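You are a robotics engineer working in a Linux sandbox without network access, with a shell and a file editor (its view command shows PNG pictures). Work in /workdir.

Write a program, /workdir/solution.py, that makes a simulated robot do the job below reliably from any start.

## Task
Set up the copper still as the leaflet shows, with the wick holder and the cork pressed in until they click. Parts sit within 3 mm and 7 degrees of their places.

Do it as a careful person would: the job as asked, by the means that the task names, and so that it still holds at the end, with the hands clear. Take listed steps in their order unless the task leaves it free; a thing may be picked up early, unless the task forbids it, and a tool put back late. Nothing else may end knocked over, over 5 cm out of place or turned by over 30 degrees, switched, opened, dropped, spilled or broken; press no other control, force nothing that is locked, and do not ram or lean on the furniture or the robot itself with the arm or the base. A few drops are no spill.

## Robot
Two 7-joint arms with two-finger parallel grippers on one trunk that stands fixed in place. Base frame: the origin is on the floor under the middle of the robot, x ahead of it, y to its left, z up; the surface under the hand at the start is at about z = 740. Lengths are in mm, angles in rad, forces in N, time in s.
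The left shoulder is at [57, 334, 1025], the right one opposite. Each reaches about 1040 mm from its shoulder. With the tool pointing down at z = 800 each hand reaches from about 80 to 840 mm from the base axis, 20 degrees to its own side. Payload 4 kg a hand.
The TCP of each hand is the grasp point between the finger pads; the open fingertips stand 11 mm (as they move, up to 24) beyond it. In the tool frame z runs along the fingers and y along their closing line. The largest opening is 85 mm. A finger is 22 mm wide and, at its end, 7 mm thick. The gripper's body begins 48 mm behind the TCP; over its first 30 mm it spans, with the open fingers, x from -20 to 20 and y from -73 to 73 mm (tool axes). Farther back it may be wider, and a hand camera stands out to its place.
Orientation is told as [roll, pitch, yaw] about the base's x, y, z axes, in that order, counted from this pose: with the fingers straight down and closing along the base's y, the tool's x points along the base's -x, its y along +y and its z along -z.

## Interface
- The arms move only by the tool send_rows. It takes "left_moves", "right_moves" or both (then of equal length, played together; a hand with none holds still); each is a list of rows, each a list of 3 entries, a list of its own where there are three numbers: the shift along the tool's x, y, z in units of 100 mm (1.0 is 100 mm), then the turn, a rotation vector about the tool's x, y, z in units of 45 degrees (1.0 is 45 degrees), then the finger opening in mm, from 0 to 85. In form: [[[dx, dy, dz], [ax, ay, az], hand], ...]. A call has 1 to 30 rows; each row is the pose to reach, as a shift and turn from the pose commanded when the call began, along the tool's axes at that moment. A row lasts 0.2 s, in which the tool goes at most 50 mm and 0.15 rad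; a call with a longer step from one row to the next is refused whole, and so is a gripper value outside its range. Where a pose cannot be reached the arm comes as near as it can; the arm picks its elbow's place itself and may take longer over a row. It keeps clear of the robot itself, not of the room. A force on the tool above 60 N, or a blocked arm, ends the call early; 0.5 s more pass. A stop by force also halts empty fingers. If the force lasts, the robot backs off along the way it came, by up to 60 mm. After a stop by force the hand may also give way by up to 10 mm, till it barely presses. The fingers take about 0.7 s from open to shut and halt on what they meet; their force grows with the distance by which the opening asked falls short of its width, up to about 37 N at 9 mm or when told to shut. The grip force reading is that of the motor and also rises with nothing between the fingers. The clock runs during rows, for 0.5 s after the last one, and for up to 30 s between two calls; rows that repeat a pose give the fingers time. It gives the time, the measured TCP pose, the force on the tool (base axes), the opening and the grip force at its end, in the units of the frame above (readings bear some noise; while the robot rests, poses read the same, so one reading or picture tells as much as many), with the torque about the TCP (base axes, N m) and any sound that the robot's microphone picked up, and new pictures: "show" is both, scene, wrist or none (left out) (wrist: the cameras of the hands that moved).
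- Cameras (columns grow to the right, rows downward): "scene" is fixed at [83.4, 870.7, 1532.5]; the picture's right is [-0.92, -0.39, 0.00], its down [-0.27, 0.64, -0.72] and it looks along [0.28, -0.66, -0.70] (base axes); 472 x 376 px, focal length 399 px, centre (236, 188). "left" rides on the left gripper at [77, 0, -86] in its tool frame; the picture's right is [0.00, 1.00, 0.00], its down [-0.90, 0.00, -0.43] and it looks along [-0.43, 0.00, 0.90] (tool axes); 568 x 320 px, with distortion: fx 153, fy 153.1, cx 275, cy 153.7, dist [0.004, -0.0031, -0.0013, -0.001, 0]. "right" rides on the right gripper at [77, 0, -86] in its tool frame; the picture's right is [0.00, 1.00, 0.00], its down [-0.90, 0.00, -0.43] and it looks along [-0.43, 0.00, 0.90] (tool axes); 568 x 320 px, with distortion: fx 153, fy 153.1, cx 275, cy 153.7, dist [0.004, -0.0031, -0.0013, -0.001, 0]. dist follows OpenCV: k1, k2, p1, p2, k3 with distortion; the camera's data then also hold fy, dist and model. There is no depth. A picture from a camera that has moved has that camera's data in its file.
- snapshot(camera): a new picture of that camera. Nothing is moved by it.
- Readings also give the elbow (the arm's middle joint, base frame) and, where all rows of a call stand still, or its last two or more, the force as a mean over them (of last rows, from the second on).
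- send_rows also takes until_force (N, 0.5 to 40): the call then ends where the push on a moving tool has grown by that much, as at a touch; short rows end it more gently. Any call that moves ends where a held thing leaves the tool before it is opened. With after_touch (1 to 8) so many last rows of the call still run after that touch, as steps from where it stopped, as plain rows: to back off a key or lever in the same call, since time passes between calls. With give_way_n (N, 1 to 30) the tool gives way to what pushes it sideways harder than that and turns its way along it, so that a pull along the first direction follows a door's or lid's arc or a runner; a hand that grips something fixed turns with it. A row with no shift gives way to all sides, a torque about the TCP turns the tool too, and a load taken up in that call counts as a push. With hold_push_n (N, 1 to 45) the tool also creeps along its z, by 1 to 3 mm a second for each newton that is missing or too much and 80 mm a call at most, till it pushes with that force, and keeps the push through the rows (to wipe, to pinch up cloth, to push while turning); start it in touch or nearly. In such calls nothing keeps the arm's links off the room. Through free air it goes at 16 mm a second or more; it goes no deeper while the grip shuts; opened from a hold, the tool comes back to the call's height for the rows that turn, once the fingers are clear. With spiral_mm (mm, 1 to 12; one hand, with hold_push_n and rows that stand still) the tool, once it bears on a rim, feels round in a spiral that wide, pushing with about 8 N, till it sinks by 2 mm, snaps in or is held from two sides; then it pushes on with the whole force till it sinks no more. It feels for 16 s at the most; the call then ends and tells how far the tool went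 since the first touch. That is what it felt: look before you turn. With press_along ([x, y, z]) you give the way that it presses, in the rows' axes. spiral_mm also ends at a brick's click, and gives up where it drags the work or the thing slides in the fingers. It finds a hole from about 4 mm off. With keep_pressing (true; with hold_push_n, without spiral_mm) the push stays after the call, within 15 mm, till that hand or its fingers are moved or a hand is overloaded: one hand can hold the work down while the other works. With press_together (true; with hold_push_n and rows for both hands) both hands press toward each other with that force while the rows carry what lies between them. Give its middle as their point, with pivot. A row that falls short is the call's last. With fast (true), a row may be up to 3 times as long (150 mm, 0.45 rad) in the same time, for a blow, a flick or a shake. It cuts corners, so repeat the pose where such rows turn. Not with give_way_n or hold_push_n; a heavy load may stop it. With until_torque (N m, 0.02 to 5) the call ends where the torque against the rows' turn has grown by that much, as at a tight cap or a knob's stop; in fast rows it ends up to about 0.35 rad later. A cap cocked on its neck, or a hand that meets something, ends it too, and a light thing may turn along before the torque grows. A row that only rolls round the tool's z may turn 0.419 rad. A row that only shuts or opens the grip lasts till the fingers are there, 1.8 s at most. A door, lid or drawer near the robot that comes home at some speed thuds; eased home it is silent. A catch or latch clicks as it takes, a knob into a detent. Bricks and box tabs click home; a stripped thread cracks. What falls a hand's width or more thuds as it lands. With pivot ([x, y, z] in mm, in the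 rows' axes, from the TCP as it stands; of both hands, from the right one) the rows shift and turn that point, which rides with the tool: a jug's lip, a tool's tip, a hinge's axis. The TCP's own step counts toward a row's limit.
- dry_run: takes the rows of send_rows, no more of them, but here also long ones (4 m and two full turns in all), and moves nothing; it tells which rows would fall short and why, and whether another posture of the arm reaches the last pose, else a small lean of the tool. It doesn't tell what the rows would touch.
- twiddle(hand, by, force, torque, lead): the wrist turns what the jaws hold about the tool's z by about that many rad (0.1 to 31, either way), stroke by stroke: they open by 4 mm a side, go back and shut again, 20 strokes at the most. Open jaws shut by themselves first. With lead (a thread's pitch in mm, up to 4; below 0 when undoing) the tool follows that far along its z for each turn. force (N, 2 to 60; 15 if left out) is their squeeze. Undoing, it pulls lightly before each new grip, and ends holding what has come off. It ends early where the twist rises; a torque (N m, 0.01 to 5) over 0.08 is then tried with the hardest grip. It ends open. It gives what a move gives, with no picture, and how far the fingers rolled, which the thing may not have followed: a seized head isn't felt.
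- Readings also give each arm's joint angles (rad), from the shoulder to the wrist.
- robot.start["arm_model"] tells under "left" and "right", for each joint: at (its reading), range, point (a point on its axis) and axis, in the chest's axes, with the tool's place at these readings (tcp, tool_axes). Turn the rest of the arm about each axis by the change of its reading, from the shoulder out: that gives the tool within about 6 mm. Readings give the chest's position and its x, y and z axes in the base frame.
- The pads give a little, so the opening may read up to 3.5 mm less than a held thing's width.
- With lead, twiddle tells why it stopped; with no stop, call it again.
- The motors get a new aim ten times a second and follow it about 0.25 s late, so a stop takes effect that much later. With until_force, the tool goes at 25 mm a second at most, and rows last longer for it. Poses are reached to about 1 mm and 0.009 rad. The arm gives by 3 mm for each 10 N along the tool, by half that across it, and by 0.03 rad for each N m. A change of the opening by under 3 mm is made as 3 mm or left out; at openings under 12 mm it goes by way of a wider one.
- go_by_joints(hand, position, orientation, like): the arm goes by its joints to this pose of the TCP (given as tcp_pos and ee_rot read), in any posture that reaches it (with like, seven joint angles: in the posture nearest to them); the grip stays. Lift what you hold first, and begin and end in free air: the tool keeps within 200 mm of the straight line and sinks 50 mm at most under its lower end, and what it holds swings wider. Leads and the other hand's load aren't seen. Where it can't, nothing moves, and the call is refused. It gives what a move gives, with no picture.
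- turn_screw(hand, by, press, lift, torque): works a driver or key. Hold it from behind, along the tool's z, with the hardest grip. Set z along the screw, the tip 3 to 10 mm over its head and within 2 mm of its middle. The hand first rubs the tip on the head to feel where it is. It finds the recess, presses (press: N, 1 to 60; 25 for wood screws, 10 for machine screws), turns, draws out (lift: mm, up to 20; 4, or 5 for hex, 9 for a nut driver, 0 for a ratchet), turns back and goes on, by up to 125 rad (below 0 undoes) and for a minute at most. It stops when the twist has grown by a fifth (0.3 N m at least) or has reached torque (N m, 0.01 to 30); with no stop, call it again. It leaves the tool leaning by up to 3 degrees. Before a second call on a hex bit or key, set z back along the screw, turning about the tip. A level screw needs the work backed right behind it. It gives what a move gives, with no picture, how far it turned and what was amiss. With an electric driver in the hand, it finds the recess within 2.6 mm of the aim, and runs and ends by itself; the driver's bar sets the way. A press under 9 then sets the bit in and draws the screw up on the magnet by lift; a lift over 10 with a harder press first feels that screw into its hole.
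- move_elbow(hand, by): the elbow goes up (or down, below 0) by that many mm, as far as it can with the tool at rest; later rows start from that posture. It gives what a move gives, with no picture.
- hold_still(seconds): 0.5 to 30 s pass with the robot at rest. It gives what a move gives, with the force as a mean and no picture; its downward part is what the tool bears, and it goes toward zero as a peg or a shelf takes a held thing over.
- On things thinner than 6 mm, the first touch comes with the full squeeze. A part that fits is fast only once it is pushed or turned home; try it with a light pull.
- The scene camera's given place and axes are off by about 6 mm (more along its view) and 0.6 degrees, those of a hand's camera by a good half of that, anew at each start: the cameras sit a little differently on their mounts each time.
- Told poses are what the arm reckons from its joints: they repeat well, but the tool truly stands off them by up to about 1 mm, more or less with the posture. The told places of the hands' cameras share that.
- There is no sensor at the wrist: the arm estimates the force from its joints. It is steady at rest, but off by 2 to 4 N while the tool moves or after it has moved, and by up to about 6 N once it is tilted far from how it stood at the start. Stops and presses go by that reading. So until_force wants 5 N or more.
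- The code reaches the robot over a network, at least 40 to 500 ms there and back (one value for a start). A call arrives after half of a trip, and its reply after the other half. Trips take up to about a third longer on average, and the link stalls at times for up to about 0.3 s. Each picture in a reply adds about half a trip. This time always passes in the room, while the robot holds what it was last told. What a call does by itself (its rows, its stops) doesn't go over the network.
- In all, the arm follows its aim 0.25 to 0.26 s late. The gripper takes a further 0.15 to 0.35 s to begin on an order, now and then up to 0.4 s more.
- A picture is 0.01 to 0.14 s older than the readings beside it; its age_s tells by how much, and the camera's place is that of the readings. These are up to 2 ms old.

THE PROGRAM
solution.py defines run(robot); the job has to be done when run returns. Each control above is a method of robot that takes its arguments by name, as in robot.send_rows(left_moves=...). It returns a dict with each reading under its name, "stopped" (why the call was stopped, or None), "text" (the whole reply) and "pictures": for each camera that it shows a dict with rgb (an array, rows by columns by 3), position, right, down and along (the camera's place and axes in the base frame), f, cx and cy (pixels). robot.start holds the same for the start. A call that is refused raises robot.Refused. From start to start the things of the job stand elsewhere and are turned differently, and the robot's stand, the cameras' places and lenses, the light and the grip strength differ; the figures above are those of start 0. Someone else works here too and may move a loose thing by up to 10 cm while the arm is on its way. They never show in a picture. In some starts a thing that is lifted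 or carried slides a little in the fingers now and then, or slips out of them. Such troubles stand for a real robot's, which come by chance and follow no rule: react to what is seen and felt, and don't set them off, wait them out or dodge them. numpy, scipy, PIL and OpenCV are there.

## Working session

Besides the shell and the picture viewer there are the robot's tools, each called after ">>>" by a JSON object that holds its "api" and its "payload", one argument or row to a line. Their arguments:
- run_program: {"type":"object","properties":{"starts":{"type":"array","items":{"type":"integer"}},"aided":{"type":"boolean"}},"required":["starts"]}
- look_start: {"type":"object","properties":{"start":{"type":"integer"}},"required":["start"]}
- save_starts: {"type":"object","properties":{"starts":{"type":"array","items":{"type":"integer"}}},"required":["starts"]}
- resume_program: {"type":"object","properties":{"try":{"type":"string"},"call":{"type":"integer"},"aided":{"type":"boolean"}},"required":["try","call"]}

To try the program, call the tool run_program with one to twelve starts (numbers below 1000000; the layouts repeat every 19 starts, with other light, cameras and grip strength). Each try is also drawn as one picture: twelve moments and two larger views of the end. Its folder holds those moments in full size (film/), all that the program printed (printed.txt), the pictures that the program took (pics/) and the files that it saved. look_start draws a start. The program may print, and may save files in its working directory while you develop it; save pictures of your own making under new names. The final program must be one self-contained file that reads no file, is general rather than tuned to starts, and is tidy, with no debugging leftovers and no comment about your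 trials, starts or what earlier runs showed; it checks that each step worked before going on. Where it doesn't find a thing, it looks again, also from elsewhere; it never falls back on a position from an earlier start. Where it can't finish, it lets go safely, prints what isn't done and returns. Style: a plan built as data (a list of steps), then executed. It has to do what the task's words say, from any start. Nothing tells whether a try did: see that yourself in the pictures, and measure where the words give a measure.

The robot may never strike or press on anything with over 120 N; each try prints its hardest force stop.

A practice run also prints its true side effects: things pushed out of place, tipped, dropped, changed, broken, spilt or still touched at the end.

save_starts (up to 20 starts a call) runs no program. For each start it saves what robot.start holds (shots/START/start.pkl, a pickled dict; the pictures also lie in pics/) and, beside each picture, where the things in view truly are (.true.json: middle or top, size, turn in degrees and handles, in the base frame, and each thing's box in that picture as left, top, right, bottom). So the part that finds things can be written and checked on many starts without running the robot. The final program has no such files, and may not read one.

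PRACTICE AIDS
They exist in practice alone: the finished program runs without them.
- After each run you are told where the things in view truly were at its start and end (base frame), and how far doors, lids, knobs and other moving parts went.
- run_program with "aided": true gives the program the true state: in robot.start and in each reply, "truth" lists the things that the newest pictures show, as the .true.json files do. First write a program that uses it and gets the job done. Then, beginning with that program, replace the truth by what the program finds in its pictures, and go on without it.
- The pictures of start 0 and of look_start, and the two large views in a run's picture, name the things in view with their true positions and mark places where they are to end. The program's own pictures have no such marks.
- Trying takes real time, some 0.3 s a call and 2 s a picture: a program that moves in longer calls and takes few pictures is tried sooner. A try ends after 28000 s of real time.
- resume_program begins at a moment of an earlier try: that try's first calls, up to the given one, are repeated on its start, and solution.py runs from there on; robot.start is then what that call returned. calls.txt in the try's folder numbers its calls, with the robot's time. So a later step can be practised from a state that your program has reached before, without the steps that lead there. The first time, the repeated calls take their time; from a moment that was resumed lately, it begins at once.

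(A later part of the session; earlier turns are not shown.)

```bash
cd /workdir && ls && wc -l src/*.py
```

```text
__pycache__
all10.sh
all20.sh
all24.sh
cands.pkl
cl.py
dev
e.py
ed.py
ed1.py
ed2.py
ed3.py
ed4.py
fake.py
fixL0.pkl
fixR0.pkl
gfit.py
good_014.py
h.py
hd.py
holds.pkl
ik.pkl
kin.py
lay.py
leaf.py
metro.pkl
mk.sh
mt.py
ns.py
nv.py
o1.txt
o1_old.txt
o2.txt
o2_old.txt
o3.txt
o4.txt
old
pics
push.pkl
runs
shots
solution.py
src
src_014
src_015
src_016
src_016b
src_017
src_018
src_hooked
st.py
start0
sv.py
t1.py
t10.py
t11.py
t12.py
t13.py
t14.py
t15.py
t16.py
t2.py
t20.py
t21.py
t22.py
t23.py
t24.py
t25.py
t26.py
t27.py
t28.py
t3.py
t30.py
t31.py
t32.py
t33.py
t34.py
t35.py
t36.py
t37.py
t38.py
t39.py
t4.py
t40.py
t41.py
t42.py
t43.py
t5.py
t50.py
t51.py
t52.py
t53.py
t54.py
t55.py
t56.py
t57.py
t58.py
t59.py
t6.py
t60.py
t61.py
t62.py
t63.py
t64.py
t65.py
t66.py
t7.py
t70.py
t71.py
t72.py
t73.py
t74.py
t75.py
t76.py
t77.py
t78.py
t79.py
t8.py
t80.py
t81.py
t82.py
t83.py
t84.py
t9.py
tr.py
tri.py
v
vol.pkl
vt.py
    82 src/00_head.py
   156 src/10_shape.py
    87 src/20_models.py
    34 src/25_gripper.py
   181 src/30_camera.py
   281 src/40_find.py
   110 src/45_kit.py
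    96 src/50_room.py
   428 src/60_hand.py
   142 src/65_search.py
   210 src/70_survey.py
   236 src/75_grasp.py
    37 src/80_plan.py
   396 src/85_build.py
  2476 total
```

```bash
cd /workdir && cat src/85_build.py
```

```text
# ---------------------------------------------------------------- handling the parts

PROUD = 3.0      # how far a part that has not clicked yet stands above its seat, roughly


def mouth_of(thing):
    """The piece of a thing that takes the next part, and the middle of its top in the thing's frame."""
    piece = PIPE_HEAD if thing.shape is PIPE else thing.shape
    return piece, np.r_[piece.lathes[0].origin[:2], piece.points[:, 2].max()]


class Builder(Crew):
    """Carries out the steps of the plan."""

    def __init__(self, robot):
        super().__init__(robot)
        self.plan = None      # the newest transfer
        self.relayed = set()      # the parts that have been set down on their way
        self.shaken = []      # the fitted parts that another one has got stuck on

    def nominal(self, name):
        return self.room.things["board"].pose @ pose(next(step.seat for step in PLAN if step.part == name))

    # -- looking closely

    def sight(self, thing, shape, shots, turns, span):
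        """Corrects a thing's pose by pictures of it or of a piece of it; tells whether it shows there."""
        place, support = fit_widely(shape, thing.pose, shots, self.others(thing), turns, span)
        note("sight", thing.name, round(support, 2), place[:3, 3] - thing.pose[:3, 3], round(np.degrees(turn_vector(place[:3, :3] @ thing.pose[:3, :3].T)[2]), 1), show=[(thing.name, place)], shots=len(shots))  # DEV
        if support > 0.3:
            thing.put(place)
        return support > 0.3

    def sight_board(self, hand, shot):
        board = self.room.things["board"]
        place, support = max((fit(BOARD, board.pose, [shot], (slack, slack, 2, 0, 0, slack / 300), self.others(board), spreads)
                              for slack, spreads in ((3, NARROW), (8, (9, *WIDE)))),
                             key=itemgetter(1))
        note("sight", "board", round(support, 2), place[:3, 3] - board.pose[:3, 3], round(np.degrees(wrap(yaw_of(place) - yaw_of(board.pose))), 1), show=[("board", place)])  # DEV
        if support < 0.3:
            self.find_board(hand)
            raise Trouble("the board has been moved")
        self.move_board(place)

    def mind_neighbours(self, shot):
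        self.take_stock([shot])
        if self.room.missing:
            raise Trouble(f"the {' and the '.join(self.room.missing)} got out of place")

    def locate(self, hand, thing, facing):
        """Looks at a loose thing and its neighbours from close above, and corrects its pose."""
        top = np.r_[thing.middle[:2], thing.body.high[2]]
        shots = [hand.look_at(top, 110 + thing.shape.reach / 2, slant, facing) for slant in (0.0, 0.55)]
        if not self.sight(thing, thing.shape, shots, KINDS[thing.name].period_at(thing.pose) > 0, 6):
            self.lose(thing)
        self.mind_neighbours(shots[0])

    def measure(self, hand, step, facing):
        """The pose in which a part fits the things that are to take it, as this hand's camera sees them."""
        if "board" in step.onto:
            shot = hand.look_at(carry(self.room.things["board"].pose, (*step.seat[:2], 25)), 140, 0.0, facing)
            self.sight_board(hand, shot)
            self.mind_neighbours(shot)
            return self.nominal(step.part)
        should, are = [], []
        for parent in (self.room.things[name] for name in step.onto):
            piece, mouth = mouth_of(parent)
            shot = hand.look_at(carry(parent.pose, mouth), 140, 0.0, facing)
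            self.sight_board(hand, shot)
            self.mind_neighbours(shot)
            if not self.sight(parent, piece, [shot], False, 3):
                self.inspect(hand, parent)
            should.append(carry(self.nominal(parent.name), mouth) * (1, 1, 0))
            are.append(carry(parent.pose, mouth) * (1, 1, 0))
            note("parent", parent.name, (are[-1] - should[-1])[:2])  # DEV
        centre, off = np.mean(should, 0), np.mean(are, 0) - np.mean(should, 0)
        yaw = np.cross(should - centre, np.subtract(are, should))[:, 2].sum() / (np.square(should - centre).sum() + 1)
        return moved(self.nominal(step.part), np.r_[off, UP * yaw], centre)

    def inspect(self, hand, thing, proud=0.0):
        """Makes sure that a thing sits where it was fitted, or stands proud of there by so much,
        if need be from more sides; corrects its pose."""
        hand.take_turn()
        shots, turns = [hand.look()], KINDS[thing.name].period > 0
        for slant, yaw, enough in ((0.0, 0.0, 0.5), (0.6, 1.5, 0.48), (0.6, -1.5, 0.42)):
            top = np.r_[thing.middle[:2], thing.body.high[2]]
            shots.append(hand.look_at(top, 125, slant, heading_of(shots[0].tool) + yaw))
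            if not slant:
                self.sight_board(hand, shots[-1])
            for slack, spreads in ((2, NARROW), (4, WIDE)):
                place, support = fit(thing.shape, shifted(thing.pose, UP * proud), shots,
                                     (slack, slack, 2, 0.04, 0.04, slack / 40 * turns), self.others(thing), spreads)
                off = carry(place, thing.shape.middle) - thing.middle
                note("inspect", round(support, 2), "moved", off, "off", place[:3, 3] - self.nominal(thing.name)[:3, 3], "tilt", round(np.degrees(tilt_of(place)), 1), show=[(thing.name, place)], shots=len(shots))  # DEV
                if support > enough and np.hypot(*off[:2]) < 3.5 and abs(off[2] - proud) < 5 and tilt_of(place) < 0.09:
                    thing.put(pose(thing.pose[:3, 3] + off * (1, 1, 0), yaw=yaw_of(place)))
                    return
        self.fitted.remove(thing.name)
        thing.put(place)
        if support < enough:
            self.lose(thing)
        raise Trouble(f"the {thing.name} does not sit in its place")

    # -- taking

    def hold_out(self, thing, plan):
        """One hand takes a part and holds it upright high above the table, where the other one has a good look at it."""
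        hand = plan.hand
        self.pick(thing, plan)
        for ahead, forward in itertools.product((400, 340, 470), (0.5, 0.2, 0.8)):
            fingers = hand.hold[2, :3]      # their way, in the part's frame
            place = pose((ahead, 0, 1010), yaw=hand.side * (forward - np.pi / 2) - np.arctan2(fingers[1], fingers[0]))
            if hand.route(place @ inverse(hand.hold), 10):
                break
        hand.travel(place @ inverse(hand.hold))
        hand.stand_by()
        shots = [hand.other.look_at(thing.middle, 150, slant, hand.side * yaw) for slant, yaw in ((0.7, 0.4), (0.7, 1.6), (0, 1))]
        place, support = fit(thing.shape, thing.pose, shots, (4, 4, 4, 0.15, 0.15, 0.15), self.others(thing), WIDE)
        note("held out", round(support, 2), (inverse(thing.pose) @ place)[:3, 3], np.degrees(turn_vector((inverse(thing.pose) @ place)[:3, :3])), show=[(thing.name, place)], shots=3)  # DEV
        if support < 0.3:
            raise Trouble(f"the {thing.name} does not show in the {hand.name} hand")
        thing.put(place)

    def outline_way(self, thing, step):
        """The next transfer that brings a thing toward its seat, and whether it gets there with it.  A part that
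        has fallen over is stood up first if it can stand; one that can't be turned so far is turned part way,
        and the pipe, which lies too flat for that, goes from hand to hand."""
        kind, tilt, here = KINDS[thing.name], tilt_of(thing.pose), Site(self.room, thing, thing.pose)
        if kind.stands and tilt > 0.1:
            there, direct = None, plan_tipping(self.hands, thing, here, np.arange(0, 0.7 * kind.brink, 0.3), 12)
        else:
            there = Site(self.room, thing, shifted(self.nominal(step.part), UP * step.drop), step.depth + 28)
            direct = plan_transfer(self.hands, here, there, 12)
        if thing.shape is PIPE and tilt > 0.1 and (grasp := plan_transfer(self.hands, here, here, 14)):
            self.hold_out(thing, grasp)
            way = direct = plan_transfer([grasp.hand.other], Site(self.room, thing, thing.pose), there, 14)
        else:
            awkward = not direct or direct.start.cost > 2 and thing.name not in self.relayed
            way = (awkward and plan_relay(self.hands, thing, here, there, direct.cost + 1 if direct else 22) or direct
                   or plan_tipping(self.hands, thing, here, np.arange(0.6, tilt - 0.4, 0.3), 18))
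        if not way:
            raise Trouble(f"there is no way to take the {thing.name}")
        return way, bool(there) and way is direct

    def choose(self, thing, step):
        """The same, but planned on close views of both its ends."""
        rough, final = self.outline_way(thing, step)
        hand, end = rough.hand, rough.end.place
        if final:
            end = shifted(self.measure(hand, step, heading_of(end @ rough.hold.tool)), UP * step.drop)
        self.locate(hand, thing, heading_of(rough.start.place @ rough.hold.tool))
        plan = plan_transfer([hand], Site(self.room, thing, thing.pose),
                             Site(self.room, thing, end, step.depth + 28 if final else 50), 20)
        if not plan:
            raise Trouble(f"the {thing.name} lies otherwise than it seemed")
        note("plan", "" if final else f"relay{np.degrees(tilt_of(end)):.0f}", plan.hand.name, np.array([plan.hold.cost, plan.start.cost, plan.end.cost]), "tilts", np.degrees([np.pi - tilt_of(b.place @ plan.hold.tool) for b in (plan.start, plan.end)]).round(), "w", plan.hold.width, plan.start.opening, plan.end.opening)  # DEV
        return plan, final

    def pick(self, thing, plan):
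        hand, hold, place = plan.hand, plan.hold, plan.start.place
        tool, hand.opening = place @ hold.tool, plan.start.opening
        hand.travel(hand.clear_above(tool, 20))
        seen, support = fit(thing.shape, place, [hand.look()], 3 * ON_TABLE, self.others(thing))
        note("hover", round(support, 2), (seen[:3, 3] - place[:3, 3]) @ tool[:3, :3], show=[(thing.name, seen)])  # DEV
        if support < 0.2 or np.linalg.norm(seen[:3, 3] - place[:3, 3]) > 4:
            self.lose(thing)
            raise Trouble(f"the {thing.name} has been moved")
        if hand.feel_to(tool, 5, 9) > 2.5:
            hand.rise()
            self.lose(thing)
            raise Trouble(f"the fingers met something on their way to the {thing.name}")
        e0 = (hand.pose[:3, 3] - tool[:3, 3]) @ tool[:3, :3]  # DEV
        hand.grip(0)
        note("grip", e0, (hand.pose[:3, 3] - tool[:3, 3]) @ tool[:3, :3], "gap", round(hand.gap - hold.width, 1), hand.reading("force"))  # DEV
        if not -4.5 < hand.gap - hold.width < 3:
            hand.grip(plan.start.opening)
            hand.rise()
            self.lose(thing)
            raise Trouble(f"the fingers did not get the {thing.name}")
        planned, seen = inverse(hold.tool), inverse(hand.pose) @ shifted(place, (seen - place)[:3, 3] / 2)
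        miss = np.r_[carry(seen, hold.pivot) - carry(planned, hold.pivot), turn_vector(seen[:3, :3] @ planned[:3, :3].T)]
        hand.hold = moved(planned, miss * (1, 0, 1, 0, 1, 0), carry(planned, hold.pivot))      # the pads align the rest
        hand.load = self.room.things.pop(thing.name, thing)
        self.haunts.setdefault(thing.name, [place, self.nominal(thing.name)])
        self.unracked.add(thing.name)
        self.plan = plan
        note("gripped")  # DEV
        if hand.other.load:
            hand.other.give_way()
        hand.rise()
        self.follow_slip(hand, hand.look())

    def follow_slip(self, hand, shot):
        """Corrects how the load sits in the fingers if a picture shows that it has slid; tells whether it has."""
        thing, plan = hand.load, self.plan
        pull = shot.tool[:3, :3] @ -(plan.start.place @ plan.hold.tool)[2, :3]
        place = slip_of(shot, thing.shape, thing.pose, plan.hold.pivot, pull)
        note("hold", "slid" if place is not None else "", "gap", round(hand.gap - plan.hold.width, 1), show=[(thing.name, thing.pose if place is None else place)])  # DEV
        if place is None:
            return False
        swung = not np.allclose(place[:3, :3], thing.pose[:3, :3])
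        thing.put(place)
        hand.hold = inverse(shot.tool) @ place
        if swung:
            raise Trouble(f"the {thing.name} has swung in the fingers")
        return True

    # -- setting down

    def bring_over(self, hand, place, height):
        """Holds the load above a place, by a height at least; returns the tool's pose for that place."""
        thing = hand.load
        for _ in range(3):
            hand.travel(hand.clear_above(place @ inverse(hand.hold), height))
            shot = hand.look()
            if not self.follow_slip(hand, shot):
                break
        frame = pose(carry(thing.pose, self.plan.hold.pivot), shot.tool[:3, :3])
        seen = fit(thing.shape, thing.pose, [shot], (0.2, 1, 0.2, 0.005, 0.005, 0.005), (), (2, 1.5, 1, 1), frame)[0]
        aside = carry(inverse(frame) @ seen, self.plan.hold.pivot)[1]
        note("aside", round(aside, 1))  # DEV
        hand.hold = shifted(hand.hold, (0, aside, 0))
        return place @ inverse(hand.hold)

    def lower(self, hand, tool, depth, enough, bearable, beyond=5):
        """Lowers the load into what takes it by a depth, till it touches down or the tool is beyond its pose.
        Where that isn't near enough to the pose it is coaxed on, and where it isn't even bearable
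        the way in is felt for.  Returns how far above the pose it ends."""
        hand.feel_to(shifted(tool, UP * (depth + 3)), 5, 9)
        left = hand.feel_to(shifted(tool, -UP * beyond), 1.3, 6) - beyond
        note("insert", "err", (hand.pose[:3, 3] - tool[:3, 3])[:2], "left", round(left, 1), hand.reading("force"), hand.reading("torque") * 100, hand.link.readings["stopped"] is not None)  # DEV
        for remedy, above in ((hand.push, enough), (hand.wiggle, enough), (partial(hand.push, spiral_mm=4), bearable)):
            if depth and left > above:
                t0 = hand.link.readings["t"]  # DEV
                remedy()
                left = hand.pose[2, 3] - tool[2, 3]
                note("wiggle" if remedy == hand.wiggle else "push" if remedy == hand.push else "spiral", hand.pose[:3, 3] - tool[:3, 3], hand.reading("force"), round(hand.link.readings["t"] - t0), said(hand.link.readings))  # DEV
        return left

    def let_go(self, hand, berth):
        thing, hand.load = hand.load, None
        thing.put(berth.place)
        self.room.add(thing)
        hand.grip(berth.opening)
        hand.rise()

    def set_down(self, hand, berth):
        """Leaves the load at a place on the table or in a rack.  The fingers open wide if it may topple."""
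        depth = 10 * (carry(berth.place, hand.load.shape.points)[:, 2].min() > TABLE + 5)
        tool = self.bring_over(hand, berth.place, 15)
        self.lower(hand, tool, depth, 2.5, 4)
        self.let_go(hand, replace(berth, opening=85) if tilt_of(berth.place) > 0.1 and hand.has_room(tool, 85) else berth)

    def put_back(self, hand):
        """Leaves the load where it was taken or, if that can't be, on an open spot; as it hangs if it has swung."""
        hand.take_turn()
        thing, start = hand.load, self.plan.start
        swung = np.linalg.norm(turn_vector((self.plan.hold.tool @ hand.hold)[:3, :3])) > 0.25
        lay, spots = carry(start.place, thing.shape.points), free_spots(self.room, thing)
        places = [start.place] if lay[:, 2].min() < TABLE + 25 and not swung else []
        for way, spot, yaw in itertools.product([thing.pose] if swung else [start.place, thing.pose], spots, range(6)):
            place = pose(rotation=turn(UP * yaw) @ way[:3, :3])
            points = carry(place, thing.shape.points)
            places.append(shifted(place, np.r_[spot - points.mean(0)[:2], TABLE - points[:, 2].min()]))
        for place in places:
            tool = place @ inverse(hand.hold)
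            if hand.has_room(tool, start.opening) and hand.route(hand.clear_above(tool, 15), 10):
                note("TROUBLE", "put back", "swung" * bool(swung))  # DEV
                self.set_down(hand, replace(start, place=place))
                return
        raise Trouble(f"there is no place for the {thing.name}")

    # -- fitting

    def insert(self, hand, step, berth):
        """Brings the load into its seat and, if it is one that clicks, tries to press it home at once."""
        thing, tool = hand.load, self.bring_over(hand, berth.place, step.depth + 4)
        if not hand.has_room(shifted(tool, UP * 2 * step.clicks), berth.opening):
            raise Trouble(f"the {step.part} has slid too far in the fingers")
        enough, bearable = (5.0, step.depth - 1.5) if step.clicks else np.minimum((2.5, 7), 0.55 * step.depth)
        left = self.lower(hand, tool, step.depth, enough, bearable, 0 if step.drop else 5)
        if left > bearable:
            self.shaken += step.onto
            raise Trouble(f"the {step.part} does not go in")
        if step.clicks:
            hand.bear_down(32, left + 4)
        self.fitted.append(thing.name)
        self.let_go(hand, replace(berth, place=shifted(berth.place, -UP * step.drop)))

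    def press(self, hand, thing):
        """Pushes a part home with the fingertips, which shut a little above its shoulder."""
        shoulder, hand.opening = carry(thing.pose, KINDS[thing.name].grips[0].end), 24
        for lean, yaw in itertools.product((0, 0.2, -0.2, 0.4, -0.4), np.array([0, 1, -1, 2, -2, 3, -3, 4, -4, 6]) * np.pi / 6):
            axes, height = tool_axes(heading_of(hand.aim) + yaw + hand.failures, lean), 7.5 + 8 * abs(lean)
            tool = pose(shoulder + UP * height - axes[:, 2] * fingertip(0), axes)
            if hand.ease(hand.chain.posture(shifted(tool, UP * 20))) > LEEWAY + 0.1 and hand.has_room(tool, 24):
                break
        else:
            raise Trouble(f"the {thing.name} is out of reach")
        hand.travel(hand.clear_above(tool, 15))
        if hand.feel_to(tool, 3, 7) < 2:
            hand.grip(0)
            note("press", round(hand.gap, 1), lean, hand.reading("force"))  # DEV
            hand.bear_down(42, height + 2)
            hand.grip(24)
        hand.rise()

    def fetch(self, step):
        """Brings a part into its seat, or else to where it can be taken better."""
        thing = self.room.things[step.part]
        if tilt_of(thing.pose) > 0.1:
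            self.examine(thing)
        if (np.abs(thing.pose - self.nominal(step.part))[:3, 3] < (3, 3, 2)).all() and tilt_of(thing.pose) < 0.09:
            self.fitted.append(thing.name)
            return
        plan, final = self.choose(thing, step)
        self.pick(thing, plan)
        if final:
            self.insert(plan.hand, step, plan.end)
        else:
            self.relayed.add(thing.name)
            self.set_down(plan.hand, plan.end)

    def confirm(self, step, clicks):
        """Makes sure that a part sits in its seat, and presses it home if it should have clicked and has not."""
        hand, thing = self.plan.hand, self.room.things[step.part]
        if step.clicks and self.link.clicks == clicks:
            self.inspect(hand, thing, PROUD)
            self.press(hand, thing)
            if self.link.clicks == clicks:
                raise Trouble(f"the {step.part} does not click")
        self.inspect(hand, thing)

    def set_right(self):
        """After a mishap: frees the hands, finds what has gone astray, and checks what may have been pulled out."""
        for hand in self.hands:
            if not hand.is_parked and (hand.adrift or hand.clearance(hand.aim, hand.boxes()) < ROOMY):
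                hand.rise()
            if hand.load:
                self.put_back(hand)
        self.seek()
        while self.shaken:
            name = self.shaken.pop()
            if name in self.fitted:
                self.inspect(self.plan.hand, self.room.things[name])

    def carry_out(self, step):
        note("STEP", step.part)  # DEV
        trouble, clicks = Trouble(f"the {step.part} does not get to its place"), self.link.clicks
        for hand in self.hands:
            hand.failures = 0
        for _ in range(ATTEMPTS):
            try:
                self.set_right()
                for earlier in PLAN[:PLAN.index(step)]:
                    if earlier.part not in self.fitted:
                        self.carry_out(earlier)
                if step.part not in self.room.things:
                    self.room.missing[self.rack_of(step.part)], self.room.floor = None, TABLE + TALLEST
                    self.seek()
                if step.part not in self.room.things:
                    trouble = Trouble(f"the {step.part} is not to be found")
                    break
                if step.part not in self.fitted:
                    self.fetch(step)
                if step.part in self.fitted:
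                    return self.confirm(step, clicks)
            except Trouble as reason:
                trouble = reason
                for hand in self.hands:
                    hand.failures += not hand.is_parked
                note("TROUBLE", reason)  # DEV
        raise trouble

    def withdraw(self):
        """Puts down what a hand still holds and takes both away from the table."""
        for hand in sorted(self.hands, key=lambda hand: hand.is_parked):
            if self.room and not hand.is_parked:
                for action in (hand.rise, lambda: hand.load and self.put_back(hand), hand.park):
                    with contextlib.suppress(Trouble):
                        action()


def run(robot):
    builder = Builder(robot)
    try:
        builder.survey()
        for step in PLAN:
            builder.carry_out(step)
        print("The still is set up.")
    except Trouble as reason:
        print(f"Given up, as {reason}. Not fitted:", ", ".join(step.part for step in PLAN if step.part not in builder.fitted))
    finally:
        builder.withdraw()
```

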